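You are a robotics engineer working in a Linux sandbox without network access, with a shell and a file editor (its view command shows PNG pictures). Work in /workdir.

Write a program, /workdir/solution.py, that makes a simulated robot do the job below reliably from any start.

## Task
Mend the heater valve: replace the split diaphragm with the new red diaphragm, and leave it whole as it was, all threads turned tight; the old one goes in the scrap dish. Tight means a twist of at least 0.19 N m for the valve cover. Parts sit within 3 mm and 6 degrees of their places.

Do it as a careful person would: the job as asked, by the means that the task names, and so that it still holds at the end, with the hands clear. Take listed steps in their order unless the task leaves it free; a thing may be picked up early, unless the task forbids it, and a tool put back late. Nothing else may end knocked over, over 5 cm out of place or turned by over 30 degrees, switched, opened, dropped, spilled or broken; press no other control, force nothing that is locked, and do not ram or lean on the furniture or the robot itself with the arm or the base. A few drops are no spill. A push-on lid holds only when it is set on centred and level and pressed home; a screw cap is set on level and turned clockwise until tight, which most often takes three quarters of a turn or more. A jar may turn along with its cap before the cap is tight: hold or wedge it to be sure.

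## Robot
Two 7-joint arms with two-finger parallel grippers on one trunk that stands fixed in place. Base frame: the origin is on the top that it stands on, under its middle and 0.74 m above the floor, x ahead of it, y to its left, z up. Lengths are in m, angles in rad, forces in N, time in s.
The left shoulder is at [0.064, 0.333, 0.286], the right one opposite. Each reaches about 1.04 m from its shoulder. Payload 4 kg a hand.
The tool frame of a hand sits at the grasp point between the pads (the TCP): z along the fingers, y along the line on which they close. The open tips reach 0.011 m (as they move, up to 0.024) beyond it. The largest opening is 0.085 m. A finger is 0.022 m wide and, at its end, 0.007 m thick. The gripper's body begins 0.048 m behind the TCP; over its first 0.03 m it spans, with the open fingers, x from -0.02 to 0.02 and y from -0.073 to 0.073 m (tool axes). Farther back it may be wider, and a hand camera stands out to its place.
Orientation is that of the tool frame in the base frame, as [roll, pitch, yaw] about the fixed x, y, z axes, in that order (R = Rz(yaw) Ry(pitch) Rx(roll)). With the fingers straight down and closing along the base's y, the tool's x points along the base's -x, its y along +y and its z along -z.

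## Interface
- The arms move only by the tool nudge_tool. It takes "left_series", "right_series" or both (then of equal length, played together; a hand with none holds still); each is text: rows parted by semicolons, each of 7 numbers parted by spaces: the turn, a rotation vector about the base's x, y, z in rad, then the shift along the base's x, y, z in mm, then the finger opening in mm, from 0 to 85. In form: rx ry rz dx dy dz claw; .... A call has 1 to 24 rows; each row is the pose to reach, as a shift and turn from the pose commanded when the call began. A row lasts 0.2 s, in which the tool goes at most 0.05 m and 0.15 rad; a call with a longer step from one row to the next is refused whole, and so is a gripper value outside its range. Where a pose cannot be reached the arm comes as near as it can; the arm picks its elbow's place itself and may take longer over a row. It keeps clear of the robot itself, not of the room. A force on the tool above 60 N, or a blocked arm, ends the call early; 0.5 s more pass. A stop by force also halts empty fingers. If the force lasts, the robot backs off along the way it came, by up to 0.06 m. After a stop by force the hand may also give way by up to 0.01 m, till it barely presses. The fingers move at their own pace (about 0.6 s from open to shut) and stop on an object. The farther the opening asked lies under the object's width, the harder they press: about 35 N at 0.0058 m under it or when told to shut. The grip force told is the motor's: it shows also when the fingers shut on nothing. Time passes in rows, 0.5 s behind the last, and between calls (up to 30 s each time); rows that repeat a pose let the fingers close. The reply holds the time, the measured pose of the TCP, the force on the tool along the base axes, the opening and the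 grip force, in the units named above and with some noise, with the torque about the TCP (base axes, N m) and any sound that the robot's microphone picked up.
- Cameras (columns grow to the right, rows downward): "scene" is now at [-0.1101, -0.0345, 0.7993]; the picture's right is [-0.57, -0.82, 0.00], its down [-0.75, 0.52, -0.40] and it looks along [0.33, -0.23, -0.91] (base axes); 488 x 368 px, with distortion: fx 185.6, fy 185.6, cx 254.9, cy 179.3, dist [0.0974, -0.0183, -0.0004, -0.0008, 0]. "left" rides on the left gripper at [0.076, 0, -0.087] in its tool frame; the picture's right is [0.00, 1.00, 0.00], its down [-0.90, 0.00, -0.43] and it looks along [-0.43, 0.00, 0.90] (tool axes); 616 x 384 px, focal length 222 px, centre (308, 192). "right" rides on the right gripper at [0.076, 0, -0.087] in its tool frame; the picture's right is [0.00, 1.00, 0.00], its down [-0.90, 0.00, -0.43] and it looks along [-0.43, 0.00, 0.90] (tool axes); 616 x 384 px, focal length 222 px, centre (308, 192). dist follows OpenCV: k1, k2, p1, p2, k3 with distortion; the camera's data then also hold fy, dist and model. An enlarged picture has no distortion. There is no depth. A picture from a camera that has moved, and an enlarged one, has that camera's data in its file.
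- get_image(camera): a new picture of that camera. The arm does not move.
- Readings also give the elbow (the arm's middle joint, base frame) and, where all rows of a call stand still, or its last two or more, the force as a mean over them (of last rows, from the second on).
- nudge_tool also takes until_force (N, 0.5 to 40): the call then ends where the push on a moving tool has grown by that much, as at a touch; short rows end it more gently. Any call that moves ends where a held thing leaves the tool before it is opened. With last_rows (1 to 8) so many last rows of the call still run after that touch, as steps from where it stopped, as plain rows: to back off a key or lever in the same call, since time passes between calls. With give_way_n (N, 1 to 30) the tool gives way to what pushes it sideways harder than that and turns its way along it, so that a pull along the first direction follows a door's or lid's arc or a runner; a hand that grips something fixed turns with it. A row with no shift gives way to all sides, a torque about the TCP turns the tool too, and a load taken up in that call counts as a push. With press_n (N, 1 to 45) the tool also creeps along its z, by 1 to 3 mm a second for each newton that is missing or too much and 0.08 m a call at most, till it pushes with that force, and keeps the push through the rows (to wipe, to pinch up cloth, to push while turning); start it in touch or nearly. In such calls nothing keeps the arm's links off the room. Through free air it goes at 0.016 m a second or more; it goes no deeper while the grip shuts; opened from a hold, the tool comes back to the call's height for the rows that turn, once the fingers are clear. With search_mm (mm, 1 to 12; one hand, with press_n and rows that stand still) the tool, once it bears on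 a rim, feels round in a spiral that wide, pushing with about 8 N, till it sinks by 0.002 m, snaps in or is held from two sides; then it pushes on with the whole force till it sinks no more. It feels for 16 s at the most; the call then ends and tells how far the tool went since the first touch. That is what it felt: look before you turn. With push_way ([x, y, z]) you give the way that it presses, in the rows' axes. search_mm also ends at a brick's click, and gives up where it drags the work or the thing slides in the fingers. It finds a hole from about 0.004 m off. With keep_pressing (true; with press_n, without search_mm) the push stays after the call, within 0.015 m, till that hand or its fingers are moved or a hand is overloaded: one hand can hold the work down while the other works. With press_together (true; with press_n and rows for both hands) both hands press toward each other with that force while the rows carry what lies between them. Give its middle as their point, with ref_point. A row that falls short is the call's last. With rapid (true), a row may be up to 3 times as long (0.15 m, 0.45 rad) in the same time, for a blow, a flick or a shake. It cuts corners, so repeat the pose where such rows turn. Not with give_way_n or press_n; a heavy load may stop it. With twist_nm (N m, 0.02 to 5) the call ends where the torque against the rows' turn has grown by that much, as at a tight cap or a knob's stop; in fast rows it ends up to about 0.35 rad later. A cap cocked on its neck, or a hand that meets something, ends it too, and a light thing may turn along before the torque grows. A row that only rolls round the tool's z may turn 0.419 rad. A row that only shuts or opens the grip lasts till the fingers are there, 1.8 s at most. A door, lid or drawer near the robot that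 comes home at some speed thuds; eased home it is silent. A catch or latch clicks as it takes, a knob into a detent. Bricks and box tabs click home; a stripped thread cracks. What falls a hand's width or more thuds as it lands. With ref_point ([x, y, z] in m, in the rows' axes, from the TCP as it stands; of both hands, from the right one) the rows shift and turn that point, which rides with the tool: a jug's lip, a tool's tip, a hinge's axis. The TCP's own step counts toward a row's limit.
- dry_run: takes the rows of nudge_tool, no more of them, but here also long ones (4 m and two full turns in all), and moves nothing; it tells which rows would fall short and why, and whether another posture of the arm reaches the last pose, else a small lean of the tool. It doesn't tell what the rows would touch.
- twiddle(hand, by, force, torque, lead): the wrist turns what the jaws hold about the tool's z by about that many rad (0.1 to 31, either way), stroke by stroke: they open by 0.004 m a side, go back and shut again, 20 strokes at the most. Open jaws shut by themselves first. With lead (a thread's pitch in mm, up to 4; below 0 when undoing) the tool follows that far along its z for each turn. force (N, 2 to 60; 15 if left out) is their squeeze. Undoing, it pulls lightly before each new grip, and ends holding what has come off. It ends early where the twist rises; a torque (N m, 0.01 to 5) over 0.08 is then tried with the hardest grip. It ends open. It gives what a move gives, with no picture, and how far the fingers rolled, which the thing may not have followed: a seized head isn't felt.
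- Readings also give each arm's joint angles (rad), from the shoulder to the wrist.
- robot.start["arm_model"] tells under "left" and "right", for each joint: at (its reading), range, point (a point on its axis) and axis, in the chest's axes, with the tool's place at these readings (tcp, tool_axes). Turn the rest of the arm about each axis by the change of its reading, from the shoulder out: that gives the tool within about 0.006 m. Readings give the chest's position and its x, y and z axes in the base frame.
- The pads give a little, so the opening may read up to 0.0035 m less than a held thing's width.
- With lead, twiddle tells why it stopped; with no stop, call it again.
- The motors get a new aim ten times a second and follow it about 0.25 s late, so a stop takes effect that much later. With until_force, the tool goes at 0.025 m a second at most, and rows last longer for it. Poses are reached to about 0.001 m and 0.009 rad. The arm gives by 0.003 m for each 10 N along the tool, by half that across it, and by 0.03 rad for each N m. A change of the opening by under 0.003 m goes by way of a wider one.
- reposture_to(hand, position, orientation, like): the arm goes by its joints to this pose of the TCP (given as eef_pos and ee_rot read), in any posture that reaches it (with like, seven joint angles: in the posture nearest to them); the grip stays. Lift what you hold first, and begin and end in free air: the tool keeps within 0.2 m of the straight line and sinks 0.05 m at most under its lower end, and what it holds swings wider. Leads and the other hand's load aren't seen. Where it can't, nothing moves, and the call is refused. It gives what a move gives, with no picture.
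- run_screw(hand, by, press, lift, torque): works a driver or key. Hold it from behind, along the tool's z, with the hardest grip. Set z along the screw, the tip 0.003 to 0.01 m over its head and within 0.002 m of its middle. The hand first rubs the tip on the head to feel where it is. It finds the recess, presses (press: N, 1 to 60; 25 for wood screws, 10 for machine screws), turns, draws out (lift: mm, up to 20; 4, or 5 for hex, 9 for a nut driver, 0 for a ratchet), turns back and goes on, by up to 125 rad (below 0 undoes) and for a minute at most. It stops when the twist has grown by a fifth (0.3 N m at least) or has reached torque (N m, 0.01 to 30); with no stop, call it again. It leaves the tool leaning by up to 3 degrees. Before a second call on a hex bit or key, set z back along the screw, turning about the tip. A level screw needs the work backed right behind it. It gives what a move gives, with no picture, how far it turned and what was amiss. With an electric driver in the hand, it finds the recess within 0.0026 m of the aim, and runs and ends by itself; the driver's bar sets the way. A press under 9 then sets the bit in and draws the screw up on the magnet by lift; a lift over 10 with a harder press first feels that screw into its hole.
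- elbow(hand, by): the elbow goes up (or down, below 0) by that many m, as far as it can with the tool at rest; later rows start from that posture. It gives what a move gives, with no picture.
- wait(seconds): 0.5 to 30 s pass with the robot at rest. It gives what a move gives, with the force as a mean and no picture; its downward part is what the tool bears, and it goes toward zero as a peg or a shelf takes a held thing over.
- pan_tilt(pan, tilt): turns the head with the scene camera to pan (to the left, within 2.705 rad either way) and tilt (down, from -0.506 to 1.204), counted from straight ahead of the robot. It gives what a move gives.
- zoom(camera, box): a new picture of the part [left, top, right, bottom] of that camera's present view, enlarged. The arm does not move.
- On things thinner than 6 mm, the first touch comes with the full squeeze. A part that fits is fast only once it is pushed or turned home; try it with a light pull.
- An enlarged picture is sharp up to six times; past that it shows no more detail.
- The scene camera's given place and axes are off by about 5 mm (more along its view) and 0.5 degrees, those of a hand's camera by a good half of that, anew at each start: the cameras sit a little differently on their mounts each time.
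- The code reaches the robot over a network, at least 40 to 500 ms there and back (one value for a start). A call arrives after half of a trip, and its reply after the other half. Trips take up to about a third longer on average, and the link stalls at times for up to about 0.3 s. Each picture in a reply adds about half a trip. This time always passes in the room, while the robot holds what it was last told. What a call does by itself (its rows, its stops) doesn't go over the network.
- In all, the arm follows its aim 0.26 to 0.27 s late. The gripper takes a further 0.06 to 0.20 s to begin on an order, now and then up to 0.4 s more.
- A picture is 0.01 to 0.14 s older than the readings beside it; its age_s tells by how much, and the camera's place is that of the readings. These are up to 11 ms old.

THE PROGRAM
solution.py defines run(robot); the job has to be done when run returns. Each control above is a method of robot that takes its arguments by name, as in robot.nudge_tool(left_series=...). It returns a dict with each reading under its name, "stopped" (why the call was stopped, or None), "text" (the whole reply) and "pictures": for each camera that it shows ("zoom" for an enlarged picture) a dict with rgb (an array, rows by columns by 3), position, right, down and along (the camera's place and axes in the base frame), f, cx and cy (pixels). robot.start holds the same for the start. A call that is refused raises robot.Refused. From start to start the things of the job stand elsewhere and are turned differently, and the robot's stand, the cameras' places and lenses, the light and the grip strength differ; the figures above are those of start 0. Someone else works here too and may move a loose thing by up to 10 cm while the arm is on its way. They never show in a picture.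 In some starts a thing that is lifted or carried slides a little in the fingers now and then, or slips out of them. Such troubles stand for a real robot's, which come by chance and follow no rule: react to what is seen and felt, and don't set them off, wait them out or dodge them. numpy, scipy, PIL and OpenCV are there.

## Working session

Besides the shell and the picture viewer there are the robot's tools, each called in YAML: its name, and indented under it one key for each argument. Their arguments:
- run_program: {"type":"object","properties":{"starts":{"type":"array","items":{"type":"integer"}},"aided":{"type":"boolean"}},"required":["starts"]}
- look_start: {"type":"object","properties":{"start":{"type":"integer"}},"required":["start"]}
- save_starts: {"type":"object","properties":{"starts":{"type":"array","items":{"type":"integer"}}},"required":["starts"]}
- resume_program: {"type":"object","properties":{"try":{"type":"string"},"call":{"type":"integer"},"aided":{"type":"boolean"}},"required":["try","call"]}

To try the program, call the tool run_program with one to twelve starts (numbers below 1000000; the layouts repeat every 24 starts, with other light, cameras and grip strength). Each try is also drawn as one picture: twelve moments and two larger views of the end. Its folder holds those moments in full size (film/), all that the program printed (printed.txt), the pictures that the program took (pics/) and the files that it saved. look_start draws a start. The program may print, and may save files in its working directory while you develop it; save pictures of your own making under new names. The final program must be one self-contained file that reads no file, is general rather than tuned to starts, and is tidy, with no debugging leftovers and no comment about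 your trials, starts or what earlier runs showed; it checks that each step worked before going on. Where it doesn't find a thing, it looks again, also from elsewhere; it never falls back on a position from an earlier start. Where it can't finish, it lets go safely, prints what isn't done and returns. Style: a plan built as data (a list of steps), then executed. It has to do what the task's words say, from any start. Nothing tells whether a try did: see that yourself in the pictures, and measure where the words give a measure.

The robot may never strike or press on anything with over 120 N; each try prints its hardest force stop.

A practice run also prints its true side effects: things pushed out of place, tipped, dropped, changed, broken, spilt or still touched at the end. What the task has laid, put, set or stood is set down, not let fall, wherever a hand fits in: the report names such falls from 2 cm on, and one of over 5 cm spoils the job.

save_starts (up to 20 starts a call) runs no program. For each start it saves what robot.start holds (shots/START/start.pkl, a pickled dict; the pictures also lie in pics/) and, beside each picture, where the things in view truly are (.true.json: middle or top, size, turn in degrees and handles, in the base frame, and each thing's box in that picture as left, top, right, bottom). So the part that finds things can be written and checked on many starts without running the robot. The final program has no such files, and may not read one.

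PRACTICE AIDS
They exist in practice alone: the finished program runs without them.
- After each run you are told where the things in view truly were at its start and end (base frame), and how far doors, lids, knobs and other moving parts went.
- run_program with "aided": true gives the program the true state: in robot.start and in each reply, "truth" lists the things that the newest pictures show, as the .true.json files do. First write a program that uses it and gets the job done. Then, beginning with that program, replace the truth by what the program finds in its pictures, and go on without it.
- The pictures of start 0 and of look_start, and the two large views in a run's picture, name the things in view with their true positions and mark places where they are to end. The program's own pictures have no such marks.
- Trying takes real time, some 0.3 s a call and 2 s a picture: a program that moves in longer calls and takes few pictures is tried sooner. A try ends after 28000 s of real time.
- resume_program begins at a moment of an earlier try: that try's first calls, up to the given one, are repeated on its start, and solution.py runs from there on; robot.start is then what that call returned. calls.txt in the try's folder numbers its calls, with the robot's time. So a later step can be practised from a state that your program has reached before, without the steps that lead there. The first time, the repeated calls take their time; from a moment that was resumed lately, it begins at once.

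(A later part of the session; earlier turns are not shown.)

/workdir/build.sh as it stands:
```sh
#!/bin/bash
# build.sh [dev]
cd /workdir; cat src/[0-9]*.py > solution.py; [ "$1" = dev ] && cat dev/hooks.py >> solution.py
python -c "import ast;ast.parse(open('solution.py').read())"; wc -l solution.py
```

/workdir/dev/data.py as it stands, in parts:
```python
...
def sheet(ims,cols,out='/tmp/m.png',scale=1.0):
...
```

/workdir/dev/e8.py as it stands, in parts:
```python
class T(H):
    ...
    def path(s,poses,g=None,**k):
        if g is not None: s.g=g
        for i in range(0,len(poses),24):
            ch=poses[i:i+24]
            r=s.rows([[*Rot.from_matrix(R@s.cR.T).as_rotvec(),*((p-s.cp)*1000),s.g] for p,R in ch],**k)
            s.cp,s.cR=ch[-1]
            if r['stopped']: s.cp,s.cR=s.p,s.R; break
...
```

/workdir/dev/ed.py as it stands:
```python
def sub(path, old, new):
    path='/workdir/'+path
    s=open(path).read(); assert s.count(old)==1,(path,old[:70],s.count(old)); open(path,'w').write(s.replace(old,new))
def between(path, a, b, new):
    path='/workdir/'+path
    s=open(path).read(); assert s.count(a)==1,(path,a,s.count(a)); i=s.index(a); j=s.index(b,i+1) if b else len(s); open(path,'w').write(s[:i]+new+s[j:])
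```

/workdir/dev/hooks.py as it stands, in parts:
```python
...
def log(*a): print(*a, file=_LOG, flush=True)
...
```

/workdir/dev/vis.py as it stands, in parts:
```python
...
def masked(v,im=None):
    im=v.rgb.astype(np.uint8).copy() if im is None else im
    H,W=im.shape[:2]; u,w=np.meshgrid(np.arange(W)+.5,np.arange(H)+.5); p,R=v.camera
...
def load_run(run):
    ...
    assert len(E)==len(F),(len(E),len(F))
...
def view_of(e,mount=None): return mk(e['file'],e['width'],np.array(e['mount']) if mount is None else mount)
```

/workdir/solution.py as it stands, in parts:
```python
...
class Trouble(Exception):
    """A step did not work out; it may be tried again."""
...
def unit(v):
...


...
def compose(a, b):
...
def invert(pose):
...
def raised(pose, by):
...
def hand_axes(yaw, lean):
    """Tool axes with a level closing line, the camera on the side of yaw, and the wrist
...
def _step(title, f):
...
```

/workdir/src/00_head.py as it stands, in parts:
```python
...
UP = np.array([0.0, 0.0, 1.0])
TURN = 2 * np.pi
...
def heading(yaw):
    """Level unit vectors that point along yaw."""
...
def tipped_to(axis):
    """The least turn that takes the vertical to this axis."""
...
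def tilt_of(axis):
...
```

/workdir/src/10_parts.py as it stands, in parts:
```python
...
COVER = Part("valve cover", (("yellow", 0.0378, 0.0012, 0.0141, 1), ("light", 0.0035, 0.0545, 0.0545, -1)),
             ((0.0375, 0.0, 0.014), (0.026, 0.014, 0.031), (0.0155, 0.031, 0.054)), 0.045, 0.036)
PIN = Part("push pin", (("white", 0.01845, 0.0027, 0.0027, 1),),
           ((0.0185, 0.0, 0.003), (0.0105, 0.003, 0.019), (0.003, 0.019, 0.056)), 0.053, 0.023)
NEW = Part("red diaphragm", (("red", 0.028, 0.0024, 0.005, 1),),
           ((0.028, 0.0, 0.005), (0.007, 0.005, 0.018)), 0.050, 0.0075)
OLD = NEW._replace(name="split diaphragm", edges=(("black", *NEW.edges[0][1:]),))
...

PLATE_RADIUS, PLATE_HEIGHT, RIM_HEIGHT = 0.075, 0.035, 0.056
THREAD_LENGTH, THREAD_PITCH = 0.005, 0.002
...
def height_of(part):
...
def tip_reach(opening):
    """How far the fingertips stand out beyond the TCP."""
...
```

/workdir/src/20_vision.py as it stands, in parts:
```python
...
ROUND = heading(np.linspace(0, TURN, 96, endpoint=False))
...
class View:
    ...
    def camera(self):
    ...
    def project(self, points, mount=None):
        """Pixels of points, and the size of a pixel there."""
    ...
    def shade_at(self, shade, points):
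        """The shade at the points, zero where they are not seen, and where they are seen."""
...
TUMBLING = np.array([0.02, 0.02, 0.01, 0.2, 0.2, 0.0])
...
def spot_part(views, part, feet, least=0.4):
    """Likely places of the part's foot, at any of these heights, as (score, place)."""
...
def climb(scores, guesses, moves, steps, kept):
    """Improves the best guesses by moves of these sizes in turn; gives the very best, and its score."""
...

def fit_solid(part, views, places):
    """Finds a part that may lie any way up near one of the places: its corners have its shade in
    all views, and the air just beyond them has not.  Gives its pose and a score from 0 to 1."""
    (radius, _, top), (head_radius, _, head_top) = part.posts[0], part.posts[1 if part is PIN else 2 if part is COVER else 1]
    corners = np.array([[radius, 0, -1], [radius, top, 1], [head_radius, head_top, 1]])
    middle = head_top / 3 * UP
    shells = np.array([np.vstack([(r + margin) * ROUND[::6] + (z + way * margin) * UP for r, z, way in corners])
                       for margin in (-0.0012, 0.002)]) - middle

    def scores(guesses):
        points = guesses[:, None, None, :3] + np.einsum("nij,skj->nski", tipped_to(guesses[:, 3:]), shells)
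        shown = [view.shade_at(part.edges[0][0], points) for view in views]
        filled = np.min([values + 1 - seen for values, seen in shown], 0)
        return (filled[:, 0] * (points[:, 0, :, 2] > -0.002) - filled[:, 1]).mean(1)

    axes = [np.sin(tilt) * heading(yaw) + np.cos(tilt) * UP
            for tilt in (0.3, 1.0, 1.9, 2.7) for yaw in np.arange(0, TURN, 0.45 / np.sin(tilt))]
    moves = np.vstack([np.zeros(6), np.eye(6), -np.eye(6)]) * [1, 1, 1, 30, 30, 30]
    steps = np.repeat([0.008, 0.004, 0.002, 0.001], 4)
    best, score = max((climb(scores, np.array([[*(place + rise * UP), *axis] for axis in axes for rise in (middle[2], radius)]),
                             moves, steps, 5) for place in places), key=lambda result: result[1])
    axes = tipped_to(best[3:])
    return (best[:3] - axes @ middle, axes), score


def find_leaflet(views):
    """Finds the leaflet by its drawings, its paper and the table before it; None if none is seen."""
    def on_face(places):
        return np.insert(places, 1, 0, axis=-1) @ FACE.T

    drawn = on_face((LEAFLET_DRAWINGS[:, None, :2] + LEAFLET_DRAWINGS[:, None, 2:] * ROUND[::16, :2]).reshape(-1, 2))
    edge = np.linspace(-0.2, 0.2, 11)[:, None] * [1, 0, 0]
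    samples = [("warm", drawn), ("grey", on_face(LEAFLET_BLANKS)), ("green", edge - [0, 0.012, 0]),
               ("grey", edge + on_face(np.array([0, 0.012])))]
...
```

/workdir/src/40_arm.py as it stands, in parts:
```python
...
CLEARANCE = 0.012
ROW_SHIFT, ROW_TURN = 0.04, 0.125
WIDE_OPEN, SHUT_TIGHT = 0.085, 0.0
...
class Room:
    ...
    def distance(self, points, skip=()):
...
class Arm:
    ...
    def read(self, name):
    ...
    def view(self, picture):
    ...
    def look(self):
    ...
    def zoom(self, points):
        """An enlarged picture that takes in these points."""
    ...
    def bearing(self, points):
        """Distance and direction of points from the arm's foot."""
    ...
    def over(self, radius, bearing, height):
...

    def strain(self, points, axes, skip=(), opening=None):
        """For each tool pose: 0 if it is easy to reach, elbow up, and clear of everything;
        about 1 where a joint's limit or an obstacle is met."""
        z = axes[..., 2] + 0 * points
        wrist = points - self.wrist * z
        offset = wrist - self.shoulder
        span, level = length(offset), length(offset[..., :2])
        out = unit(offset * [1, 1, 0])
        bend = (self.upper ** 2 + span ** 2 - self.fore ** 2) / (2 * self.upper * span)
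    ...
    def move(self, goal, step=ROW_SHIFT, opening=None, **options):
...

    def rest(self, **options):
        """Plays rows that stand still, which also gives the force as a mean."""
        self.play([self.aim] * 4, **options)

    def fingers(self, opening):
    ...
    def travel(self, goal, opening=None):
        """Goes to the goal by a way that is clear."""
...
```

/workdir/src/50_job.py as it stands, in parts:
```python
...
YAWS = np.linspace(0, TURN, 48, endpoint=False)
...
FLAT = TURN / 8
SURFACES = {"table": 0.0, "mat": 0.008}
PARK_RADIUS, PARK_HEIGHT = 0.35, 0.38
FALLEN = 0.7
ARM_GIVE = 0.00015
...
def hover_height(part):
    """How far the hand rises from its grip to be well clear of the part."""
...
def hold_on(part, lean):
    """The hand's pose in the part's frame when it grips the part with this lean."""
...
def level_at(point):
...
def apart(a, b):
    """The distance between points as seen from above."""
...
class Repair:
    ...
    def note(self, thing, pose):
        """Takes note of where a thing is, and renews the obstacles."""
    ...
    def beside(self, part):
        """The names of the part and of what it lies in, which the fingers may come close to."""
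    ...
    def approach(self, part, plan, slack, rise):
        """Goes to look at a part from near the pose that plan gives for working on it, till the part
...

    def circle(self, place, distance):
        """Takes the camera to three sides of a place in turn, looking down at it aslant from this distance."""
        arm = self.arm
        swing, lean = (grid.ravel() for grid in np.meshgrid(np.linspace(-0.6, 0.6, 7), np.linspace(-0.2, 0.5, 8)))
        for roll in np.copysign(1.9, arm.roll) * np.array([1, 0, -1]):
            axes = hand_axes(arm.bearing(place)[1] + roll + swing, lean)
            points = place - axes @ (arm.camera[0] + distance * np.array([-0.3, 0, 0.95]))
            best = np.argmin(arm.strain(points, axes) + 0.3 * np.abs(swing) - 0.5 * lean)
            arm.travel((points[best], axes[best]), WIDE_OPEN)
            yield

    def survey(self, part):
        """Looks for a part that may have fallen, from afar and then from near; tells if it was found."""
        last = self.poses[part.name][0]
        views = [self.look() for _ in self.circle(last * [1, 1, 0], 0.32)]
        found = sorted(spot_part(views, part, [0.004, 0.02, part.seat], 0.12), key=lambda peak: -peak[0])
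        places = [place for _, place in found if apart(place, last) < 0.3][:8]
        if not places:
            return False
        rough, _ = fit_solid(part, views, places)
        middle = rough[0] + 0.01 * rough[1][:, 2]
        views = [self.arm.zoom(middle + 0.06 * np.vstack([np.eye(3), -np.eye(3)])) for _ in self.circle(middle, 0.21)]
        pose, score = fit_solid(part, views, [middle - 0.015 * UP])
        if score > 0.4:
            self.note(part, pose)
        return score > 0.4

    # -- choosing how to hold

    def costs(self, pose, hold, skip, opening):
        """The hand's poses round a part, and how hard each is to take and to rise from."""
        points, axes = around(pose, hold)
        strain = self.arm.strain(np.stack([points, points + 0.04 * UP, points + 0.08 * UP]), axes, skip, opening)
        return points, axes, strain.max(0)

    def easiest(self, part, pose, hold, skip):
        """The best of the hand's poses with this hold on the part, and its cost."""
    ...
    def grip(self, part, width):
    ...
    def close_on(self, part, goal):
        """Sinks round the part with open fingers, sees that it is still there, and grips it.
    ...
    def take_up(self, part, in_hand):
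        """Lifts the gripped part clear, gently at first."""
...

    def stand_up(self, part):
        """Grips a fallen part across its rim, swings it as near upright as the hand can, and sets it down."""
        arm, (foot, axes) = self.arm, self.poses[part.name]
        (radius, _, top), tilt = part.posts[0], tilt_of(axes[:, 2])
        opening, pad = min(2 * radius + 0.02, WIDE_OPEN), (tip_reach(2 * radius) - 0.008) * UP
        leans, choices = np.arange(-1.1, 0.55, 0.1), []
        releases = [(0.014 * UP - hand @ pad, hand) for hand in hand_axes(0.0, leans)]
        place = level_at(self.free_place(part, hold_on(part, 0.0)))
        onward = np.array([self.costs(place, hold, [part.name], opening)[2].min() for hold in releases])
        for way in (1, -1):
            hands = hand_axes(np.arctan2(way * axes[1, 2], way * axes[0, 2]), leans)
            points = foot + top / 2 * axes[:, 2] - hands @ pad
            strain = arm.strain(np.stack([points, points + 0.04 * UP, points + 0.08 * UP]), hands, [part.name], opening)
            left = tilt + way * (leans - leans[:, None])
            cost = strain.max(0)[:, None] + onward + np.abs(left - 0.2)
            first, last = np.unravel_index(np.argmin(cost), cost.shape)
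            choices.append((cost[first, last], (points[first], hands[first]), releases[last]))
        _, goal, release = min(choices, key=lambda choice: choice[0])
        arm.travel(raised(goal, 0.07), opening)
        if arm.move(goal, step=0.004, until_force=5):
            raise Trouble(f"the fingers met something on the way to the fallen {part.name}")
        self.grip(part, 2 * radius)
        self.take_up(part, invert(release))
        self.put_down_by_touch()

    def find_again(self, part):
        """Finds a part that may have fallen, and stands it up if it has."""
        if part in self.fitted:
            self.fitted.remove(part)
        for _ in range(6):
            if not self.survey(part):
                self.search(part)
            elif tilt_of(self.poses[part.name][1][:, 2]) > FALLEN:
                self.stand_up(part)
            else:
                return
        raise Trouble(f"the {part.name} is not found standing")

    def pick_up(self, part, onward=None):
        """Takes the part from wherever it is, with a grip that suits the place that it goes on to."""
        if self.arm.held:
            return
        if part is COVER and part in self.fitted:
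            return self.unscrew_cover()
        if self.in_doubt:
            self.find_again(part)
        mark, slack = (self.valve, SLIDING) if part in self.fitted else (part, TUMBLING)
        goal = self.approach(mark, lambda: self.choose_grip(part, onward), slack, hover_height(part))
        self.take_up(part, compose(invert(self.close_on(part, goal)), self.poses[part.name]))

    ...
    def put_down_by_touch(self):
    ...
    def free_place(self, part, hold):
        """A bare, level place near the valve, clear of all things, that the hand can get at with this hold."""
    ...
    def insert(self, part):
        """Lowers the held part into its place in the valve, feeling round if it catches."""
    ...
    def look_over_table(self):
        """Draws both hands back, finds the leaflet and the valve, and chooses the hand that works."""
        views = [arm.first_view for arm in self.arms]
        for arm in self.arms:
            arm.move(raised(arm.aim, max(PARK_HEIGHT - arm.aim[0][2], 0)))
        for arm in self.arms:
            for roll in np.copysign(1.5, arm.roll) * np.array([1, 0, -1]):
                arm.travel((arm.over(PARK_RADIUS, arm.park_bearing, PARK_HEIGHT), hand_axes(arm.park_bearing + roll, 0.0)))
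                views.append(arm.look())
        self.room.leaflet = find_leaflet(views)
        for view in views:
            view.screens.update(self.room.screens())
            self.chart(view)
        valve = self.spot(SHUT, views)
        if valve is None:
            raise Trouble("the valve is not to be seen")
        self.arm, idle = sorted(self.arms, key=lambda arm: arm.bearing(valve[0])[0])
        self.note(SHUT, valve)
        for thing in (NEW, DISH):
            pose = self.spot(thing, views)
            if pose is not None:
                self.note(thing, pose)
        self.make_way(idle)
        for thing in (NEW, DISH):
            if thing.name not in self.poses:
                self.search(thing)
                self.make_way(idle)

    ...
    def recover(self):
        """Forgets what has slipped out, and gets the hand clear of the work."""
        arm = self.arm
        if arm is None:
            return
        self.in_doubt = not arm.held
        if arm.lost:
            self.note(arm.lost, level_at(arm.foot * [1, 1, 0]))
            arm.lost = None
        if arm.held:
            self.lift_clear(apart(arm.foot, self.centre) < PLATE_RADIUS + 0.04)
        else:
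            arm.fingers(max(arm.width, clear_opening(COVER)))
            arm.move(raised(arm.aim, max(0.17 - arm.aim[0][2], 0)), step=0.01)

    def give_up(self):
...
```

```bash
cd /workdir; f(){ grep -E '^==|^!!|nudge' runs/$1/log.txt | sed -E 's/nudge . //; s/\{.*\} //; s/ F\[.*q\[/ q[/; s/, /,/g; s/ t[0-9.]+//; s/STOP.*//' | cut -c1-120; }; f 018_start58 | awk '/^==/{print;next} {n++; if(n%3==0)print}' | head -75; echo; f 020_start55 | sed -n '118,150p'
```

```text
== look over the table
  3 x11  p[391.2,439.8,380.7] y104 l-0.2 q[0.0,0.1,0.4,1.5,-0.0,1.5,-1.5] 
  9 x9  p[352.4,-139.2,380.5] y119 l-0.1 q[0.8,0.1,0.2,1.5,-0.0,1.5,1.5] 
== check the hand's camera
  15 x12  p[285.5,268.8,304.1] y-107 l-0.1 q[0.1,-0.2,-0.1,2.0,-0.0,1.3,1.6] 
  21 x13  p[285.0,269.2,157.7] y77 l0.1 q[0.4,0.1,0.1,2.4,-0.0,0.7,-1.6] 
== unscrew the cover
  27 x1  p[287.2,264.2,151.7] y-105 l-0.0 q[0.7,0.1,0.4,2.4,-0.1,0.7,1.6] 
  31 x2  p[286.1,265.8,103.2] y-105 l-0.0 q[0.6,0.2,0.4,2.5,-0.2,0.5,1.8] 
  34 x4  p[286.4,266.0,104.0] y75 l0.2 q[1.3,0.5,1.4,2.5,-0.8,0.7,-0.6] 
  37 x3  p[287.4,266.1,104.1] y-105 l0.1 q[0.6,0.2,0.4,2.5,-0.2,0.5,1.8] 
  40 x3  p[285.7,265.9,105.3] y75 l0.3 q[1.3,0.5,1.4,2.5,-0.8,0.7,-0.6] 
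  43 x3  p[286.8,265.7,104.8] y-105 l0.2 q[0.6,0.2,0.4,2.5,-0.2,0.5,1.8] 
  46 x3  p[285.6,266.1,105.9] y75 l0.1 q[1.3,0.5,1.4,2.5,-0.8,0.7,-0.6] 
  49 x3  p[286.7,265.5,106.3] y-105 l0.0 q[0.7,0.2,0.5,2.5,-0.2,0.5,1.8] 
  52 x3  p[285.6,266.2,107.5] y75 l0.2 q[1.3,0.5,1.4,2.5,-0.7,0.7,-0.6] 
  55 x24  p[288.2,264.8,107.5] y-84 l-0.1 q[0.7,0.2,0.5,2.5,-0.2,0.5,1.5] 
  58 x24  p[285.9,266.3,107.9] y54 l-0.0 q[1.2,0.4,1.2,2.5,-0.7,0.6,-0.4] 
  61 x2  p[285.3,265.2,108.0] y75 l-0.2 q[1.3,0.5,1.4,2.5,-0.7,0.7,-0.7] 
  64 x2  p[285.7,266.7,107.8] y-105 l0.0 q[0.7,0.2,0.5,2.5,-0.2,0.5,1.8] 
  67 x13 p[287.1,266.0,114.7] y75 l0.1 q[1.3,0.4,1.4,2.5,-0.7,0.7,-0.7] 
== put the cover aside
  71 x19  p[455.4,318.6,88.1] y90 l-0.1 q[0.8,0.8,1.1,2.0,-0.9,0.9,-0.7] 
  75 x2  p[453.6,316.4,57.6] y90 l-2.6 q[0.8,0.8,1.1,2.0,-0.9,0.9,-0.7] 
== put the push pin aside
  79 x1  p[286.6,265.0,163.1] y75 l-0.3 q[1.6,0.3,1.7,2.4,-0.5,0.9,-0.9] 
  83 x2  p[285.8,265.1,99.9] y75 l-0.3 q[1.2,0.4,1.3,2.5,-0.7,0.6,-0.7] 
  87 x15  p[357.6,126.6,93.2] y52 l-0.1 q[1.3,0.6,1.0,2.1,-0.8,0.8,-0.7] 
  91 x2  p[355.7,125.3,47.2] y52 l-2.8 q[1.3,0.7,0.9,2.2,-0.9,0.7,-0.7] 
== lay the split diaphragm in the scrap dish
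  95 x1  p[287.1,268.5,122.8] y68 l20.0 q[0.7,0.4,1.1,2.4,-0.8,1.0,-0.2] 
  99 x2  p[286.5,266.4,82.6] y68 l20.1 q[0.6,0.6,1.0,2.4,-0.9,0.9,-0.0] 
  102 x19  p[155.0,136.9,70.1] y0 l20.1 q[1.2,0.5,0.6,2.4,-0.8,0.8,0.0] 
  107 x24  p[159.4,77.5,74.1] y26 l11.2 q[1.8,0.6,1.1,2.4,-1.1,0.9,-0.3] 
  111 x15 p[130.5,137.3,36.8] y0 l19.2 q[1.5,0.7,0.9,2.5,-1.1,0.8,0.4] 
== fit the red diaphragm
  115 x6  p[248.0,62.1,76.5] y15 l9.9 q[1.5,0.7,1.1,2.2,-0.9,1.0,-0.1] 
  121 x9 p[306.6,51.6,32.3] y22 l10.0 q[1.4,0.9,1.0,2.1,-1.1,1.0,-0.1] 
  125 x6 p[306.2,51.1,43.9] y22 l9.9 q[1.4,0.8,1.0,2.1,-1.0,1.0,-0.1] 
  129 x6  p[286.8,266.3,103.3] y67 l9.8 q[1.0,0.6,1.4,2.5,-0.9,0.9,-0.1] 
  133 x14 p[286.0,267.7,82.3] y67 l9.7 q[1.0,0.6,1.3,2.5,-1.0,0.9,-0.0] 
== fit the push pin
  137 x7  p[357.9,127.3,109.9] y45 l-0.1 q[1.4,0.7,1.3,2.1,-0.9,1.0,-0.5] 
  142 x1  p[357.4,125.5,45.6] y45 l0.4 q[1.3,0.9,1.1,2.2,-1.1,0.9,-0.3] 
  145 x3  p[357.5,125.4,93.0] y45 l0.1 q[1.4,0.8,1.2,2.1,-0.9,1.0,-0.4] 
  150 x9 p[284.7,263.9,117.2] y60 l-1.8 q[1.4,0.5,1.6,2.5,-0.8,0.8,-0.3] 
  153 x2  p[285.9,264.1,98.4] y60 l-0.9 q[1.3,0.6,1.4,2.5,-0.9,0.8,-0.3] 
== set the cover on
  158 x1  p[453.8,319.7,105.6] y75 l0.0 q[0.8,0.8,1.2,2.0,-0.9,1.0,-0.4] 
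  162 x2  p[454.0,318.3,57.1] y75 l0.0 q[0.8,0.9,1.1,2.0,-1.0,1.0,-0.4] 
  165 x22  p[270.7,206.4,191.2] y75 l-0.1 q[1.8,0.6,1.9,2.3,-0.6,1.2,-0.9] 
  170 x24 p[285.6,264.0,123.4] y75 l-0.0 q[1.4,0.5,1.6,2.5,-0.7,0.8,-0.6] 
  173 x5  p[284.9,265.2,156.4] y75 l-0.1 q[1.6,0.5,1.8,2.4,-0.6,0.9,-0.7] 
== screw the cover tight
  178 x10 p[285.2,265.4,108.0] y75 l0.3 q[1.3,0.5,1.5,2.5,-0.8,0.8,-0.5] 
  182 x24 p[285.1,265.4,107.5] y-6 l0.5 q[1.1,0.3,1.0,2.5,-0.5,0.6,0.5] 
  185 x2  p[285.5,265.8,106.9] y-105 l0.5 q[0.7,0.2,0.5,2.5,-0.2,0.5,1.8] 
  188 x2  p[285.1,265.0,107.1] y75 l0.2 q[1.3,0.5,1.4,2.5,-0.8,0.7,-0.6] 
  191 x4 p[285.6,265.6,106.3] y-105 l0.4 q[0.7,0.2,0.5,2.5,-0.2,0.5,1.8] 
  194 x3  p[285.9,264.4,105.2] y75 l0.1 q[1.3,0.5,1.4,2.5,-0.8,0.7,-0.6] 
  197 x24 p[285.8,266.3,104.9] y-91 l0.4 q[0.7,0.2,0.5,2.5,-0.2,0.5,1.6] 
  200 x24  p[285.8,264.8,105.0] y54 l0.3 q[1.2,0.4,1.2,2.5,-0.7,0.6,-0.4] 
  203 x24 p[285.6,265.1,104.5] y-6 l0.4 q[1.0,0.3,0.9,2.5,-0.5,0.5,0.4] 
  206 x2  p[285.4,265.2,102.9] y-105 l0.3 q[0.6,0.2,0.4,2.5,-0.2,0.5,1.8] 
  209 x2  p[285.5,265.0,103.3] y75 l0.3 q[1.2,0.5,1.3,2.5,-0.8,0.7,-0.6] 
  212 x4 p[285.6,265.8,102.4] y-98 l0.3 q[0.6,0.2,0.4,2.5,-0.2,0.5,1.7] 
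  215 x4  p[285.7,265.9,102.3] y-101 l0.2 q[0.6,0.2,0.4,2.5,-0.2,0.5,1.7] 
  218 x4  p[285.7,265.9,102.3] y-105 l0.2 q[0.6,0.2,0.4,2.5,-0.2,0.5,1.8] 
  221 x1  p[286.5,266.6,147.7] y-106 l0.2 q[0.6,0.1,0.4,2.4,-0.1,0.7,1.6] 
== take the hand clear

  138 x2  p[187.8,-449.8,110.2] y15 l-68.4 q[0.1,-1.6,2.0,2.5,0.7,0.8,1.4] 
!! Trouble('DEV tipped valve cover') ['_tip']
  139 x2  p[188.3,-450.9,110.1] y15 l-68.8 q[0.1,-1.6,2.0,2.5,0.7,0.8,1.4] 
  140 x7  p[187.4,-451.4,169.9] y15 l-68.8 q[0.6,-0.8,2.9,2.5,-0.5,1.0,3.0] 
== tip valve cover
  141 x17  p[267.6,-314.4,182.0] y80 l28.7 q[2.9,-0.3,2.2,2.3,0.6,1.2,0.3] 
  142 x1  p[268.0,-316.5,180.6] y80 l28.5 q[2.9,-0.3,2.1,2.3,0.6,1.2,0.3] 
  144 x16  p[352.1,-493.0,180.8] y-29 l28.5 q[2.3,-0.6,2.6,1.6,0.2,1.5,-0.2] 
  146 x16  p[156.6,-514.7,180.4] y-138 l28.4 q[1.0,-0.2,2.6,2.3,-0.3,1.0,-0.6] 
  148 x5  p[202.9,-474.1,130.3] y-132 l28.4 q[1.2,-0.4,2.5,2.4,-0.3,0.8,-0.7] 
  150 x14  p[263.7,-468.5,128.6] y-34 l28.4 q[1.9,-0.7,2.3,2.0,0.4,1.2,-0.5] 
  151 x1  p[262.7,-467.3,130.9] y-34 l28.7 q[1.9,-0.7,2.3,2.0,0.4,1.2,-0.5] 
  153 x14  p[247.0,-407.7,130.5] y63 l28.7 q[2.4,-0.6,1.9,2.4,0.9,1.2,-0.1] 
  156 x24  p[224.8,-455.0,131.5] y-107 l22.9 q[1.4,-0.4,2.4,2.4,-0.1,0.8,-0.8] 
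  157 x1  p[224.4,-455.5,109.7] y-107 l23.1 q[1.4,-0.4,2.5,2.4,-0.0,0.7,-0.8] 
  158 x18 p[224.4,-454.4,39.0] y-107 l23.0 q[1.6,-0.7,2.6,2.4,0.1,0.4,-0.9] 
  159 x2  p[224.5,-455.1,39.6] y-107 l22.9 q[1.6,-0.7,2.6,2.4,0.1,0.4,-0.9] 
  160 x6 p[224.4,-455.0,50.6] y-107 l22.9 q[1.6,-0.6,2.6,2.4,0.1,0.4,-0.9] 
  161 x3  p[224.8,-454.9,77.2] y-107 l22.9 q[1.5,-0.5,2.5,2.4,0.0,0.6,-0.9] 
  163 x24  p[245.4,-269.7,132.2] y-47 l26.2 q[2.2,-0.5,2.2,2.4,0.1,0.8,-0.9] 
  164 x12  p[167.1,-176.1,77.1] y-7 l28.5 q[2.9,-0.7,2.2,2.4,0.3,0.7,-1.1] 
  165 x1  p[169.2,-179.0,76.4] y-8 l28.6 q[2.9,-0.7,2.2,2.4,0.3,0.7,-1.1] 
  166 x24 p[169.6,-180.4,66.5] y-8 l28.6 q[2.9,-0.7,2.3,2.4,0.4,0.6,-1.1] 
  167 x2  p[169.6,-180.4,66.4] y-8 l28.6 q[2.9,-0.7,2.3,2.4,0.4,0.6,-1.1] 
  168 x5  p[169.7,-180.1,114.4] y-8 l28.4 q[2.8,-0.6,2.1,2.4,0.2,0.8,-1.0] 
  169 x10  p[237.0,-277.2,180.8] y-54 l29.0 q[1.9,-0.3,2.0,2.3,-0.1,1.0,-0.8] 
  171 x16  p[236.5,-122.5,194.3] y41 l23.1 q[3.1,-0.9,1.7,1.9,0.6,1.5,-0.9] 
  172 x2  p[237.1,-121.7,193.9] y41 l23.1 q[3.1,-0.9,1.7,1.9,0.6,1.5,-0.9] 
!! Trouble('the arm did not get there (None)') ['_tip','find_again','survey','circle','travel']
  173 x2  p[237.2,-122.0,193.8] y41 l23.1 q[3.1,-0.9,1.7,1.9,0.6,1.5,-0.9] 
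  174 x1  p[237.2,-122.0,193.8] y41 l23.1 q[3.1,-0.9,1.7,1.9,0.6,1.5,-0.9] 
== tip valve cover
  175 x14  p[237.3,-276.4,181.9] y-54 l28.5 q[1.8,-0.7,1.6,2.3,0.2,1.0,-1.4] 
```

```bash
cd /workdir; python - <<'E'
import sys; sys.path.insert(0,'dev')
from ed import *
between('src/20_vision.py','def fit_solid(','def find_leaflet(','''def overlaps(part, view, place):
    """Gives a function that tells, for poses of the part near the place, how well its silhouette
    covers its shade in this view, from 0 to 1."""
    cell, ticks = 0.002, np.arange(-36, 37)
    right, down, _ = view.camera[1].T
    shade, seen = view.shade_at(part.edges[0][0], place + cell * (ticks[:, None, None] * down + ticks[:, None] * right))
    pixel, size = view.project(place)
    rings = np.array([np.vstack([radius * ROUND[::6] + z * UP for z in ends]) for radius, *ends in part.posts])

    def scores(feet, axes):
        points = feet[:, None, None] + np.einsum("nij,pkj->npki", axes, rings)
        corners = np.clip((view.project(points)[0] - pixel) * size / cell - ticks[0], -500, 500)
        drawn = np.zeros((len(feet), *shade.shape), np.uint8)
        for canvas, posts in zip(drawn, (16 * corners).astype(np.int32)):
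            for post in posts:
                cv2.fillConvexPoly(canvas, cv2.convexHull(post), 1, shift=4)
        both, covered = (drawn.reshape(len(feet), -1) @ layer.ravel() for layer in (shade, seen))
        return both / (covered + shade.sum() - both + 1)

    return scores


def fit_solid(part, views, places):
    """Finds a part that may lie any way up near one of the places, by its silhouettes.
    Gives its pose and a score from 0 to 1."""
    middle = height_of(part) / 3 * UP
    moves = np.vstack([np.zeros(6), np.eye(6), -np.eye(6)]) * [1, 1, 1, 40, 40, 40]

    def poses_of(guesses):
        axes = tipped_to(guesses[..., 3:])
        return guesses[..., :3] - axes @ middle, axes

    def scores_near(place):
        tests = [overlaps(part, view, place) for view in views]
        return lambda guesses: np.mean([test(*poses_of(guesses)) for test in tests], 0)

    place = max((climb(scores_near(place + middle), np.append(place + middle, UP)[None], moves, [0.008] * 5, 1)
                 for place in places), key=lambda result: result[1])[0][:3]
    scores = scores_near(place)
    axes = [UP] + [np.sin(tilt) * heading(yaw) + np.cos(tilt) * UP
                   for tilt in (0.9, 1.8, 2.6) for yaw in np.arange(0, TURN - 0.3, 0.75 / np.sin(tilt))]
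    rough = [climb(scores, np.append(place, axis)[None], moves, np.repeat([0.005, 0.003], 3), 1)[0] for axis in axes]
    best, score = climb(scores, np.array(rough), moves, np.repeat([0.003, 0.0015, 0.0007], 6), 6)
    return poses_of(best), score


''')
E
cat > dev/t_s.py <<'E'
from vis import *
import time
def show(v,part,pose):
    im=v.rgb.astype(np.uint8).copy()
    for r,a,b in part.posts:
        for z in (a,b):
            for p in v.project(pose[0]+(r*ROUND+z*UP)[::2]@pose[1].T)[0]: cv2.circle(im,tuple(np.clip(p,-1e4,1e4).astype(int)),1,(0,255,255),-1)
    return masked(v,im)
def cases(run):
    E=load_run(run); L=open(f'/workdir/runs/{run}/log.txt').read().split('\n'); seen=[]; out=[]
    for l in L:
        w=l.split()
        if len(w)>1 and w[1] in('zoom','get_image'): seen.append(int(w[0]))
        if w and w[0]=='solid':
            part=[p for p in(COVER,PIN,NEW,OLD) if p.name in l][0]; out.append((part,[e for e in E if e['n'] in seen[-3:]]))
    return out
if __name__=='__main__':
    ims=[]
    for run in sys.argv[1:]:
      for part,es in cases(run):
        vs=[view_of(e) for e in es]; T=es[-1]['T'][part.name]; t=time.time()
        pose,s=fit_solid(part,vs,[np.array(T['centre'])*[1,1,0]+[0.012,-0.009,0.002]])
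        print(run,part.name,round(s,2),(pose[0]+height_of(part)/2*pose[1][:,2]).round(3),pose[1][:,2].round(2),round(np.degrees(tilt_of(pose[1][:,2]))),T['centre'],T['tilt'],round(time.time()-t,1))
        ims+=[show(v,part,pose) for v in vs]
    sheet(ims[:24],3 if len(ims)<=12 else 6,scale=0.75 if len(ims)<=12 else 0.45)
E
cd dev; python t_s.py 020_start55; grep -c solid ../runs/0{19,20}*/log.txt
```

```text
020_start55 red diaphragm 0.85 [ 0.138 -0.37   0.007] [ 0.04 -0.01 -1.  ] 178 [0.139, -0.37, 0.009] 180 1.4
020_start55 red diaphragm 0.94 [ 0.138 -0.371  0.022] [0.   0.06 1.  ] 4 [0.139, -0.37, 0.009] 180 1.1
020_start55 valve cover 0.84 [ 0.217 -0.442  0.024] [-0.84 -0.21 -0.49] 120 [0.218, -0.442, 0.027] 121 1.3
020_start55 valve cover 0.93 [ 0.217 -0.443  0.026] [-0.84 -0.21 -0.5 ] 120 [0.218, -0.442, 0.027] 121 1.2
../runs/019_start50/log.txt:0
../runs/019_start55/log.txt:0
../runs/019_start58/log.txt:0
../runs/020_start50/log.txt:0
../runs/020_start55/log.txt:4
../runs/020_start58/log.txt:0
```

View /tmp/m.png

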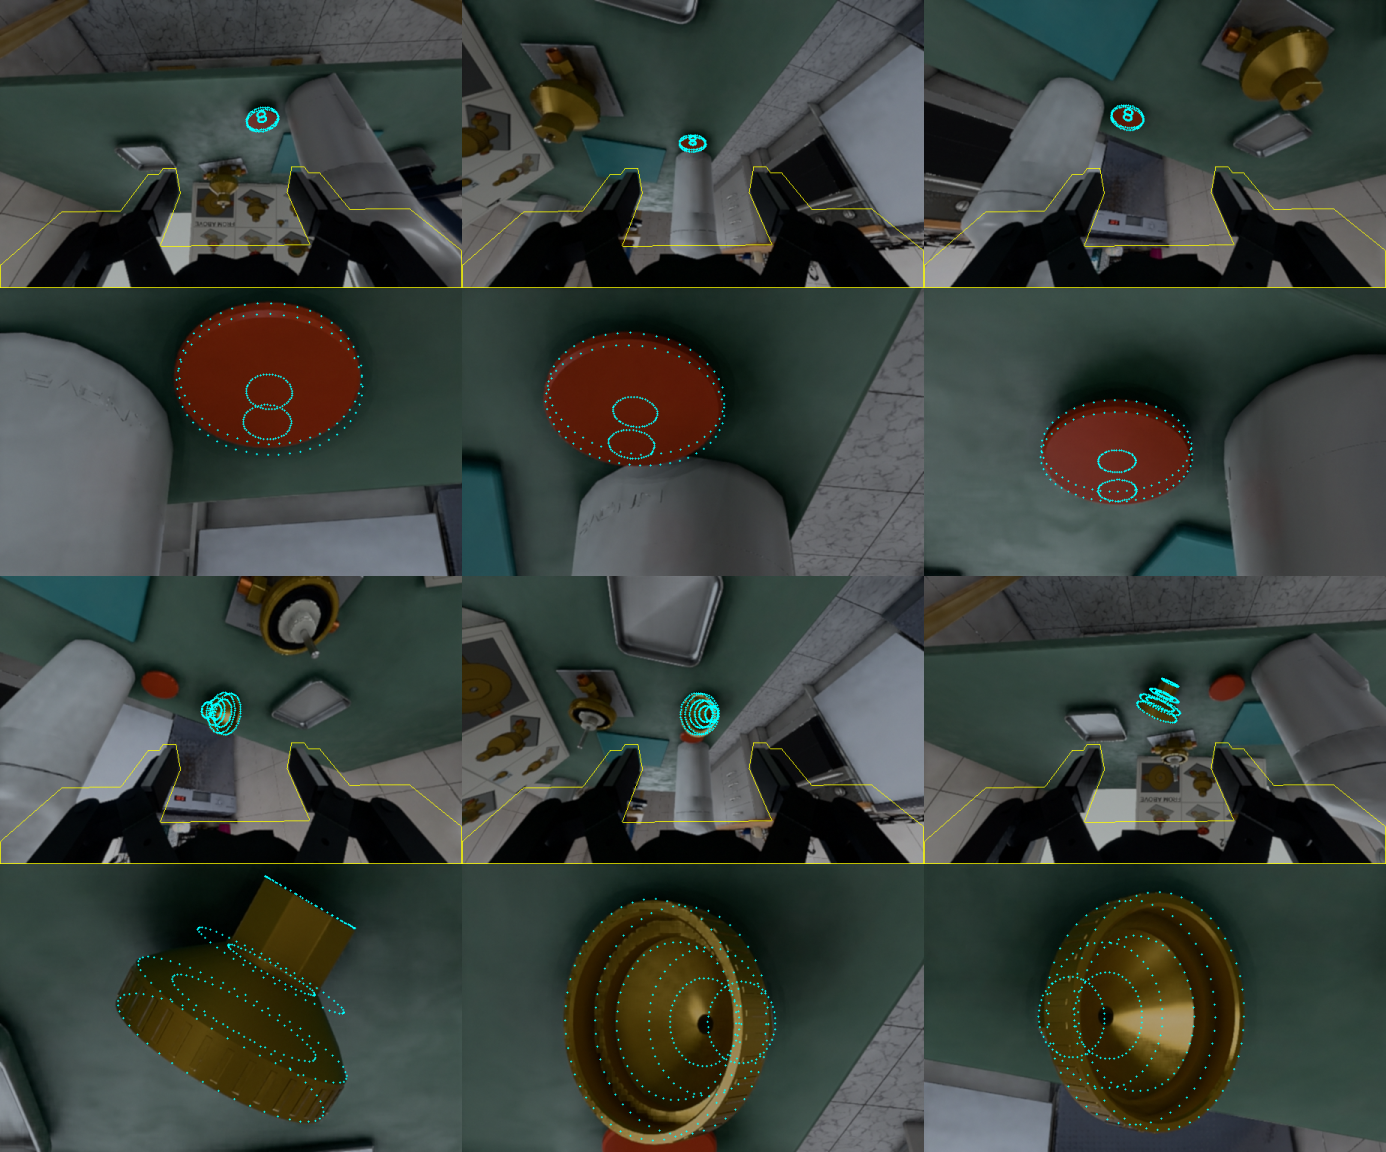

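```bash
cd /workdir; python - <<'E'
import sys; sys.path.insert(0,'dev')
from ed import *
V='src/20_vision.py'; J='src/50_job.py'; A='src/40_arm.py'; P='src/10_parts.py'
between(V,'def overlaps(','def find_leaflet(','''def overlap(shade, view, place, posts):
    """How well each solid covers the shade that the view shows round the place, from 0 to 1.
    A solid is given by the corner points of each of its posts."""
    cell, ticks = 0.002, np.arange(-36, 37)
    right, down, _ = view.camera[1].T
    values, seen = view.shade_at(shade, place + cell * (ticks[:, None, None] * down + ticks[:, None] * right))
    pixel, size = view.project(place)

    def scores(solids):
        corners = np.clip((view.project(solids)[0] - pixel) * size / cell - ticks[0], -500, 500)
        drawn = np.zeros((len(solids), *seen.shape), np.uint8)
        for canvas, posts in zip(drawn, (16 * corners).astype(np.int32)):
            for post in posts:
                cv2.fillConvexPoly(canvas, cv2.convexHull(post), 1, shift=4)
        both, covered = (drawn.reshape(len(solids), -1) @ layer.ravel() for layer in (values, seen))
        return both / (covered + values.sum() - both + 1)

    return scores


def fit_solid(part, views, places):
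    """Finds, by its silhouettes, a part that may lie any way up near one of the places.  It is likelier
    to rest on a known surface, and upright.  Gives its pose and a score up to 1."""
    middle = height_of(part) / 3 * UP
    rings = np.array([np.vstack([radius * ROUND[::6] + z * UP for z in ends]) for radius, *ends in part.posts]) - middle
    moves = np.vstack([np.zeros(6), np.eye(6), -np.eye(6)]) * [1, 1, 1, 40, 40, 40]

    def scores_near(place):
        tests = [overlap(part.edges[0][0], view, place) for view in views]

        def scores(guesses):
            solids = guesses[:, None, None, :3] + np.einsum("nij,pkj->npki", tipped_to(guesses[:, 3:]), rings)
            afloat = np.abs(solids[..., 2].min((1, 2))[:, None] - list(SURFACES.values())).min(1)
            return (np.mean([test(solids) for test in tests], 0)
                    - 12 * np.minimum(afloat, 0.008) - 0.007 * (1 - unit(guesses[:, 3:])[:, 2]))

        return scores

    place = max((climb(scores_near(place + middle), np.append(place + middle, UP)[None], moves, [0.008] * 5, 1)
                 for place in places), key=lambda result: result[1])[0][:3]
    scores = scores_near(place)
    axes = [UP, -UP] + [np.sin(tilt) * heading(yaw) + np.cos(tilt) * UP
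                        for tilt in (0.9, 1.8, 2.6) for yaw in np.arange(0, TURN - 0.3, 0.75 / np.sin(tilt))]
    rough = [climb(scores, np.append(place, axis)[None], moves, np.repeat([0.005, 0.0025], 4), 1)[0] for axis in axes]
    best, score = max((climb(scores, guess[None], moves, np.repeat([0.0015, 0.0007], 7), 1)
                       for guess in np.array(rough)[np.argsort(-scores(np.array(rough)))[:10]]), key=lambda result: result[1])
    axes = tipped_to(best[3:])
    return (best[:3] - axes @ middle, axes), score


''')
sub(V,'def overlap(shade, view, place, posts):\n    """How well each solid covers the shade that the view shows round the place, from 0 to 1.\n    A solid is given by the corner points of each of its posts."""',
 'def overlap(shade, view, place):\n    """Gives a function that tells how well solids cover the shade that the view shows round the place,\n    from 0 to 1.  A solid is given by the corner points of each of its posts."""')
sub(J,'SURFACES = {"table": 0.0, "mat": 0.008}\n','')
sub(P,'PLATE_RADIUS, PLATE_HEIGHT','SURFACES = {"table": 0.0, "mat": 0.008}\nPLATE_RADIUS, PLATE_HEIGHT')

between(J,'    def circle(self','    # -- choosing how to hold','''    def circle(self, place, distance):
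        """Takes the camera to three sides of a place in turn, looking down at it aslant from this distance."""
        arm = self.arm
        swing, lean = (grid.ravel() for grid in np.meshgrid(np.linspace(-0.9, 0.9, 7), np.linspace(-0.2, 0.5, 8)))
        for roll in np.copysign(1.9, arm.roll) * np.array([1, 0, -1]):
            axes = hand_axes(arm.bearing(place)[1] + roll + swing, lean)
            points = place - axes @ (arm.camera[0] + distance * np.array([-0.3, 0, 0.95]))
            best = np.argmin(arm.strain(points, axes, opening=WIDE_OPEN) + 0.3 * np.abs(swing) - 0.5 * lean)
            arm.travel((points[best], axes[best]), WIDE_OPEN)
            yield

    def survey(self, part):
        """Looks for a part that may have fallen, from afar and then from near; tells if it was found."""
        last = self.poses[part.name][0]
        views = [self.look() for _ in self.circle(last * [1, 1, 0], 0.32)]
        found = sorted(spot_part(views, part, [0.004, 0.02], 0.12), key=lambda peak: -peak[0])
        places = [place for _, place in found if apart(place, last) < 0.3][:12]
        if not places:
            return False
        rough, score = fit_solid(part, views, places)
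        if score < 0.4:
            return False
        middle = rough[0] + height_of(part) / 3 * rough[1][:, 2]
        views = [self.arm.zoom(middle + 0.06 * np.vstack([np.eye(3), -np.eye(3)])) for _ in self.circle(middle, 0.21)]
        pose, score = fit_solid(part, views, [middle - height_of(part) / 3 * UP])
        if score > 0.65:
            self.note(part, pose)
        return score > 0.65

''')
between(J,'    def stand_up(self','    def pick_up(self','''    def stand_up(self, part):
        """Grips a fallen part across its rim, swings it as near upright as the hand can, and sets it down.
        It is not set down on edge, as it would roll away."""
        arm, (foot, axes) = self.arm, self.poses[part.name]
        (radius, _, top), tilt = part.posts[0], tilt_of(axes[:, 2])
        opening, pad = min(2 * radius + 0.02, WIDE_OPEN), (tip_reach(2 * radius) - 0.008) * UP
        leans, choices = np.arange(-1.25, 0.8, 0.1), []
        releases = [(0.8 * radius * UP - hand @ pad, hand) for hand in hand_axes(0.0, leans)]
        place = level_at(self.free_place(part, hold_on(part, 0.0)))
        onward = np.array([self.costs(place, hold, [part.name], opening)[2].min() for hold in releases])
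        towards = np.arctan2(axes[1, 2], axes[0, 2])
        for way, yaw in product((1, -1), YAWS[::3] if tilt > np.pi - 0.15 else [towards]):
            hands = hand_axes(yaw + (way < 0) * np.pi, leans)
            points = foot + top / 2 * axes[:, 2] - hands @ pad
            strain = arm.strain(np.stack([points, points + 0.04 * UP, points + 0.08 * UP]), hands, [part.name], opening)
            left = tilt + way * (leans - leans[:, None])
            cost = strain.max(0)[:, None] + onward + np.abs(left - 0.2) + 2 * (np.abs(left - 1.65) < 0.35)
            first, last = np.unravel_index(np.argmin(cost), cost.shape)
            choices.append((cost[first, last], (points[first], hands[first]), releases[last]))
        _, goal, release = min(choices, key=lambda choice: choice[0])
        arm.travel(raised(goal, 0.07), opening)
        if arm.move(goal, step=0.004, until_force=5):
            raise Trouble(f"the fingers met something on the way to the fallen {part.name}")
        self.grip(part, 2 * radius)
        self.take_up(part, invert(release))
        self.put_down_by_touch()

    def find_again(self, part):
        """Looks whether the part has fallen over, and stands it up if so."""
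        if part in self.fitted:
            self.fitted.remove(part)
        for _ in range(5):
            if not self.survey(part) or tilt_of(self.poses[part.name][1][:, 2]) < FALLEN:
                self.in_doubt = False
                return
            self.stand_up(part)
        raise Trouble(f"the {part.name} does not stay upright")

''')
sub(J,'''        self.in_doubt = not arm.held
''','''        self.in_doubt = not arm.held and not self.in_doubt
''')
sub(J,'''            arm.move(raised(arm.aim, max(0.17 - arm.aim[0][2], 0)), step=0.01)
''','''            arm.rise_to(0.17, step=0.01)
            arm.unwind()
''')
sub(J,'''            arm.move(raised(arm.aim, max(PARK_HEIGHT - arm.aim[0][2], 0)))
''','''            arm.rise_to(PARK_HEIGHT)
''')
sub(J,'''                arm.travel((arm.over(PARK_RADIUS, arm.park_bearing, PARK_HEIGHT), hand_axes(arm.park_bearing + roll, 0.0)))
''','''                arm.travel(arm.parked(roll))
''')
sub(J,'PARK_RADIUS, PARK_HEIGHT = 0.35, 0.38\n','')
sub(A,'ROW_SHIFT, ROW_TURN =','PARK_RADIUS, PARK_HEIGHT = 0.35, 0.38\nROW_SHIFT, ROW_TURN =')
sub(A,'''    def strain(self''','''    def parked(self, roll):
        """A pose high over the table and drawn back, with the hand turned by roll."""
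        return self.over(PARK_RADIUS, self.park_bearing, PARK_HEIGHT), hand_axes(self.park_bearing + roll, 0.0)

    def strain(self''')
sub(A,'''    def rest(self, **options):''','''    def rise_to(self, height, step=ROW_SHIFT):
        self.move(raised(self.aim, max(height - self.aim[0][2], 0)), step)

    def unwind(self):
        """Close to its foot the arm may wind up its shoulder joints; turns them back, high in free air."""
        if abs(self.read("joint angles")[2]) > 1.5:
            self.rise_to(PARK_HEIGHT)
            point, axes = self.parked(0.0)
            self.reply = self.robot.reposture_to(
                hand=self.hand, position=point.tolist(), orientation=Rotation.from_matrix(axes).as_euler("xyz").tolist(),
                like=[-self.park_bearing, 0.1, 0.0, 1.5, 0.0, 1.5, 0.0])
            self.aim = self.pose

    def rest(self, **options):''')
E
cat > dev/drop.py <<'E'

# ======== development only: knock parts over on purpose to practise standing them up
def _tip(self, part):
    arm = self.arm
    if part.name not in _DONE:
        _DONE.add(part.name)
        if part is COVER and part in self.fitted: return
        goal = self.approach(part, lambda: self.easiest(part, self.poses[part.name], hold_on(part, 0.6), self.beside(part))[0], TUMBLING, hover_height(part))
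        self.take_up(part, compose(invert(self.close_on(part, goal)), self.poses[part.name]))
        ih = arm.in_hand; hold = (0.03 * UP, hand_axes(0.0, -1.3 if part is NEW else -1.0))
        floor = self.free_place(part, hold); arm.held = None
        arm.move(raised(arm.aim, 0.08))
        goal, _ = self.easiest(part, level_at(floor), hold, [part.name])
        try:
            arm.travel(raised(goal, 0.05)); arm.move(raised(arm.aim, -0.06), step=0.003, until_force=3)
        finally:
            arm.lost = part; arm.fingers(WIDE_OPEN); arm.move(raised(arm.aim, 0.08))
        raise Trouble('DEV tipped ' + part.name)
    self.find_again(part)
_DONE = set()
_t3 = lambda p: ('tip ' + p.name, _step('tip ' + p.name, _tip), p)
PLAN = PLAN[:4] + [_t3(COVER), PLAN[4], _t3(PIN), _t3(NEW)]
E
cd dev; python t_s.py 020_start55; cd ..; ./build.sh dev; cat dev/drop.py >> solution.py
```

```text
020_start55 red diaphragm 0.85 [ 0.137 -0.37   0.019] [-0.07 -0.    1.  ] 4 [0.139, -0.37, 0.009] 180 1.5
020_start55 red diaphragm 0.93 [ 0.137 -0.369  0.02 ] [-0.07  0.06  1.  ] 5 [0.139, -0.37, 0.009] 180 1.4
020_start55 valve cover 0.79 [ 0.218 -0.442  0.028] [-0.88 -0.23 -0.42] 115 [0.218, -0.442, 0.027] 121 2.3
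020_start55 valve cover 0.91 [ 0.217 -0.442  0.026] [-0.85 -0.22 -0.48] 118 [0.218, -0.442, 0.027] 121 1.4
1635 solution.py
```

```bash
cd /workdir; python - <<'E'
import sys; sys.path.insert(0,'dev')
from ed import *
V='src/20_vision.py'; J='src/50_job.py'; A='src/40_arm.py'; P='src/10_parts.py'
between(V,'def overlap(','def find_leaflet(','''def overlap(shade, view, place, cell):
    """Gives a function that tells how well solids cover the shade that the view shows round the place,
    from 0 to 1.  A solid is given by the corner points of each of its posts."""
    ticks = np.arange(-0.06, 0.06, cell)
    right, down, _ = view.camera[1].T
    values, seen = view.shade_at(shade, place + ticks[:, None, None] * down + ticks[:, None] * right)
    pixel, size = view.project(place)

    def scores(solids):
        corners = np.clip(((view.project(solids)[0] - pixel) * size - ticks[0]) / cell, -500, 500)
        drawn = np.zeros((len(solids), *seen.shape), np.uint8)
        for canvas, posts in zip(drawn, (16 * corners).astype(np.int32)):
            for post in posts:
                cv2.fillConvexPoly(canvas, cv2.convexHull(post), 1, shift=4)
        both, covered = (drawn.reshape(len(solids), -1) @ layer.ravel() for layer in (values, seen))
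        return both / (covered + values.sum() - both + 1)

    return scores


def fit_solid(part, views, places):
    """Finds, by its silhouettes, a part that may lie any way up near one of the places.  It is likelier
    to rest on a surface that is seen round it, and upright.  Gives its pose and a score up to 1."""
    middle = height_of(part) / 3 * UP
    rings = np.array([np.vstack([radius * ROUND[::6] + z * UP for z in ends]) for radius, *ends in part.posts]) - middle
    moves = np.vstack([np.zeros(6), np.eye(6), -np.eye(6)]) * [1, 1, 1, 40, 40, 40]

    def scores_near(place, cell):
        tests = [overlap(part.edges[0][0], view, place, cell) for view in views]
        mat = np.mean([view.shade_at("mat", place * [1, 1, 0] + 0.04 * ROUND)[0] for view in views])
        floors = [SURFACES["table"]] * (mat < 0.6) + [SURFACES["mat"]] * (mat > 0.15)

        def scores(guesses):
            solids = guesses[:, None, None, :3] + np.einsum("nij,pkj->npki", tipped_to(guesses[:, 3:]), rings)
            afloat = np.abs(solids[..., 2].min((1, 2))[:, None] - floors).min(1)
            return (np.mean([test(solids) for test in tests], 0)
                    - 10 * np.clip(afloat - 0.001, 0, 0.01) - 0.007 * (1 - unit(guesses[:, 3:])[:, 2]))

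        return scores

    def ranked(starts, steps):
        return sorted((climb(scores, guess[None], moves, steps, 1) for scores, guess in starts), key=lambda end: -end[1])

    place = ranked([(scores_near(place + middle, 0.002), np.append(place + middle, UP)) for place in places], [0.008] * 5)[0][0][:3]
    coarse, fine = scores_near(place, 0.002), scores_near(place, 0.001)
    axes = [UP, -UP] + [np.sin(tilt) * heading(yaw) + np.cos(tilt) * UP
                        for tilt in (0.9, 1.8, 2.6) for yaw in np.arange(0, TURN - 0.3, 0.75 / np.sin(tilt))]
    rough = ranked([(coarse, np.append(place, axis)) for axis in axes], np.repeat([0.005, 0.0025], 4))
    best, score = ranked([(fine, guess) for guess, _ in rough[:10]], np.repeat([0.0015, 0.0007], 7))[0]
    axes = tipped_to(best[3:])
    return (best[:3] - axes @ middle, axes), score


''')
sub(V,'[SURFACES["table"]] * (mat < 0.6) + [SURFACES["mat"]] * (mat > 0.15)','[height for height, near in zip(SURFACES.values(), (mat < 0.6, mat > 0.15)) if near]')
E
cd dev; python t_s.py 020_start55; cd ..; ./build.sh dev; cat dev/drop.py >> solution.py
```

```text
020_start55 red diaphragm 0.84 [ 0.138 -0.37   0.007] [ 0.   -0.01 -1.  ] 180 [0.139, -0.37, 0.009] 180 1.9
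020_start55 red diaphragm 0.95 [ 0.138 -0.37   0.008] [ 0.02 -0.03 -1.  ] 178 [0.139, -0.37, 0.009] 180 2.6
020_start55 valve cover 0.88 [ 0.217 -0.442  0.025] [-0.85 -0.2  -0.49] 119 [0.218, -0.442, 0.027] 121 1.8
020_start55 valve cover 0.92 [ 0.217 -0.442  0.026] [-0.84 -0.2  -0.51] 121 [0.218, -0.442, 0.027] 121 2.0
1638 solution.py
```

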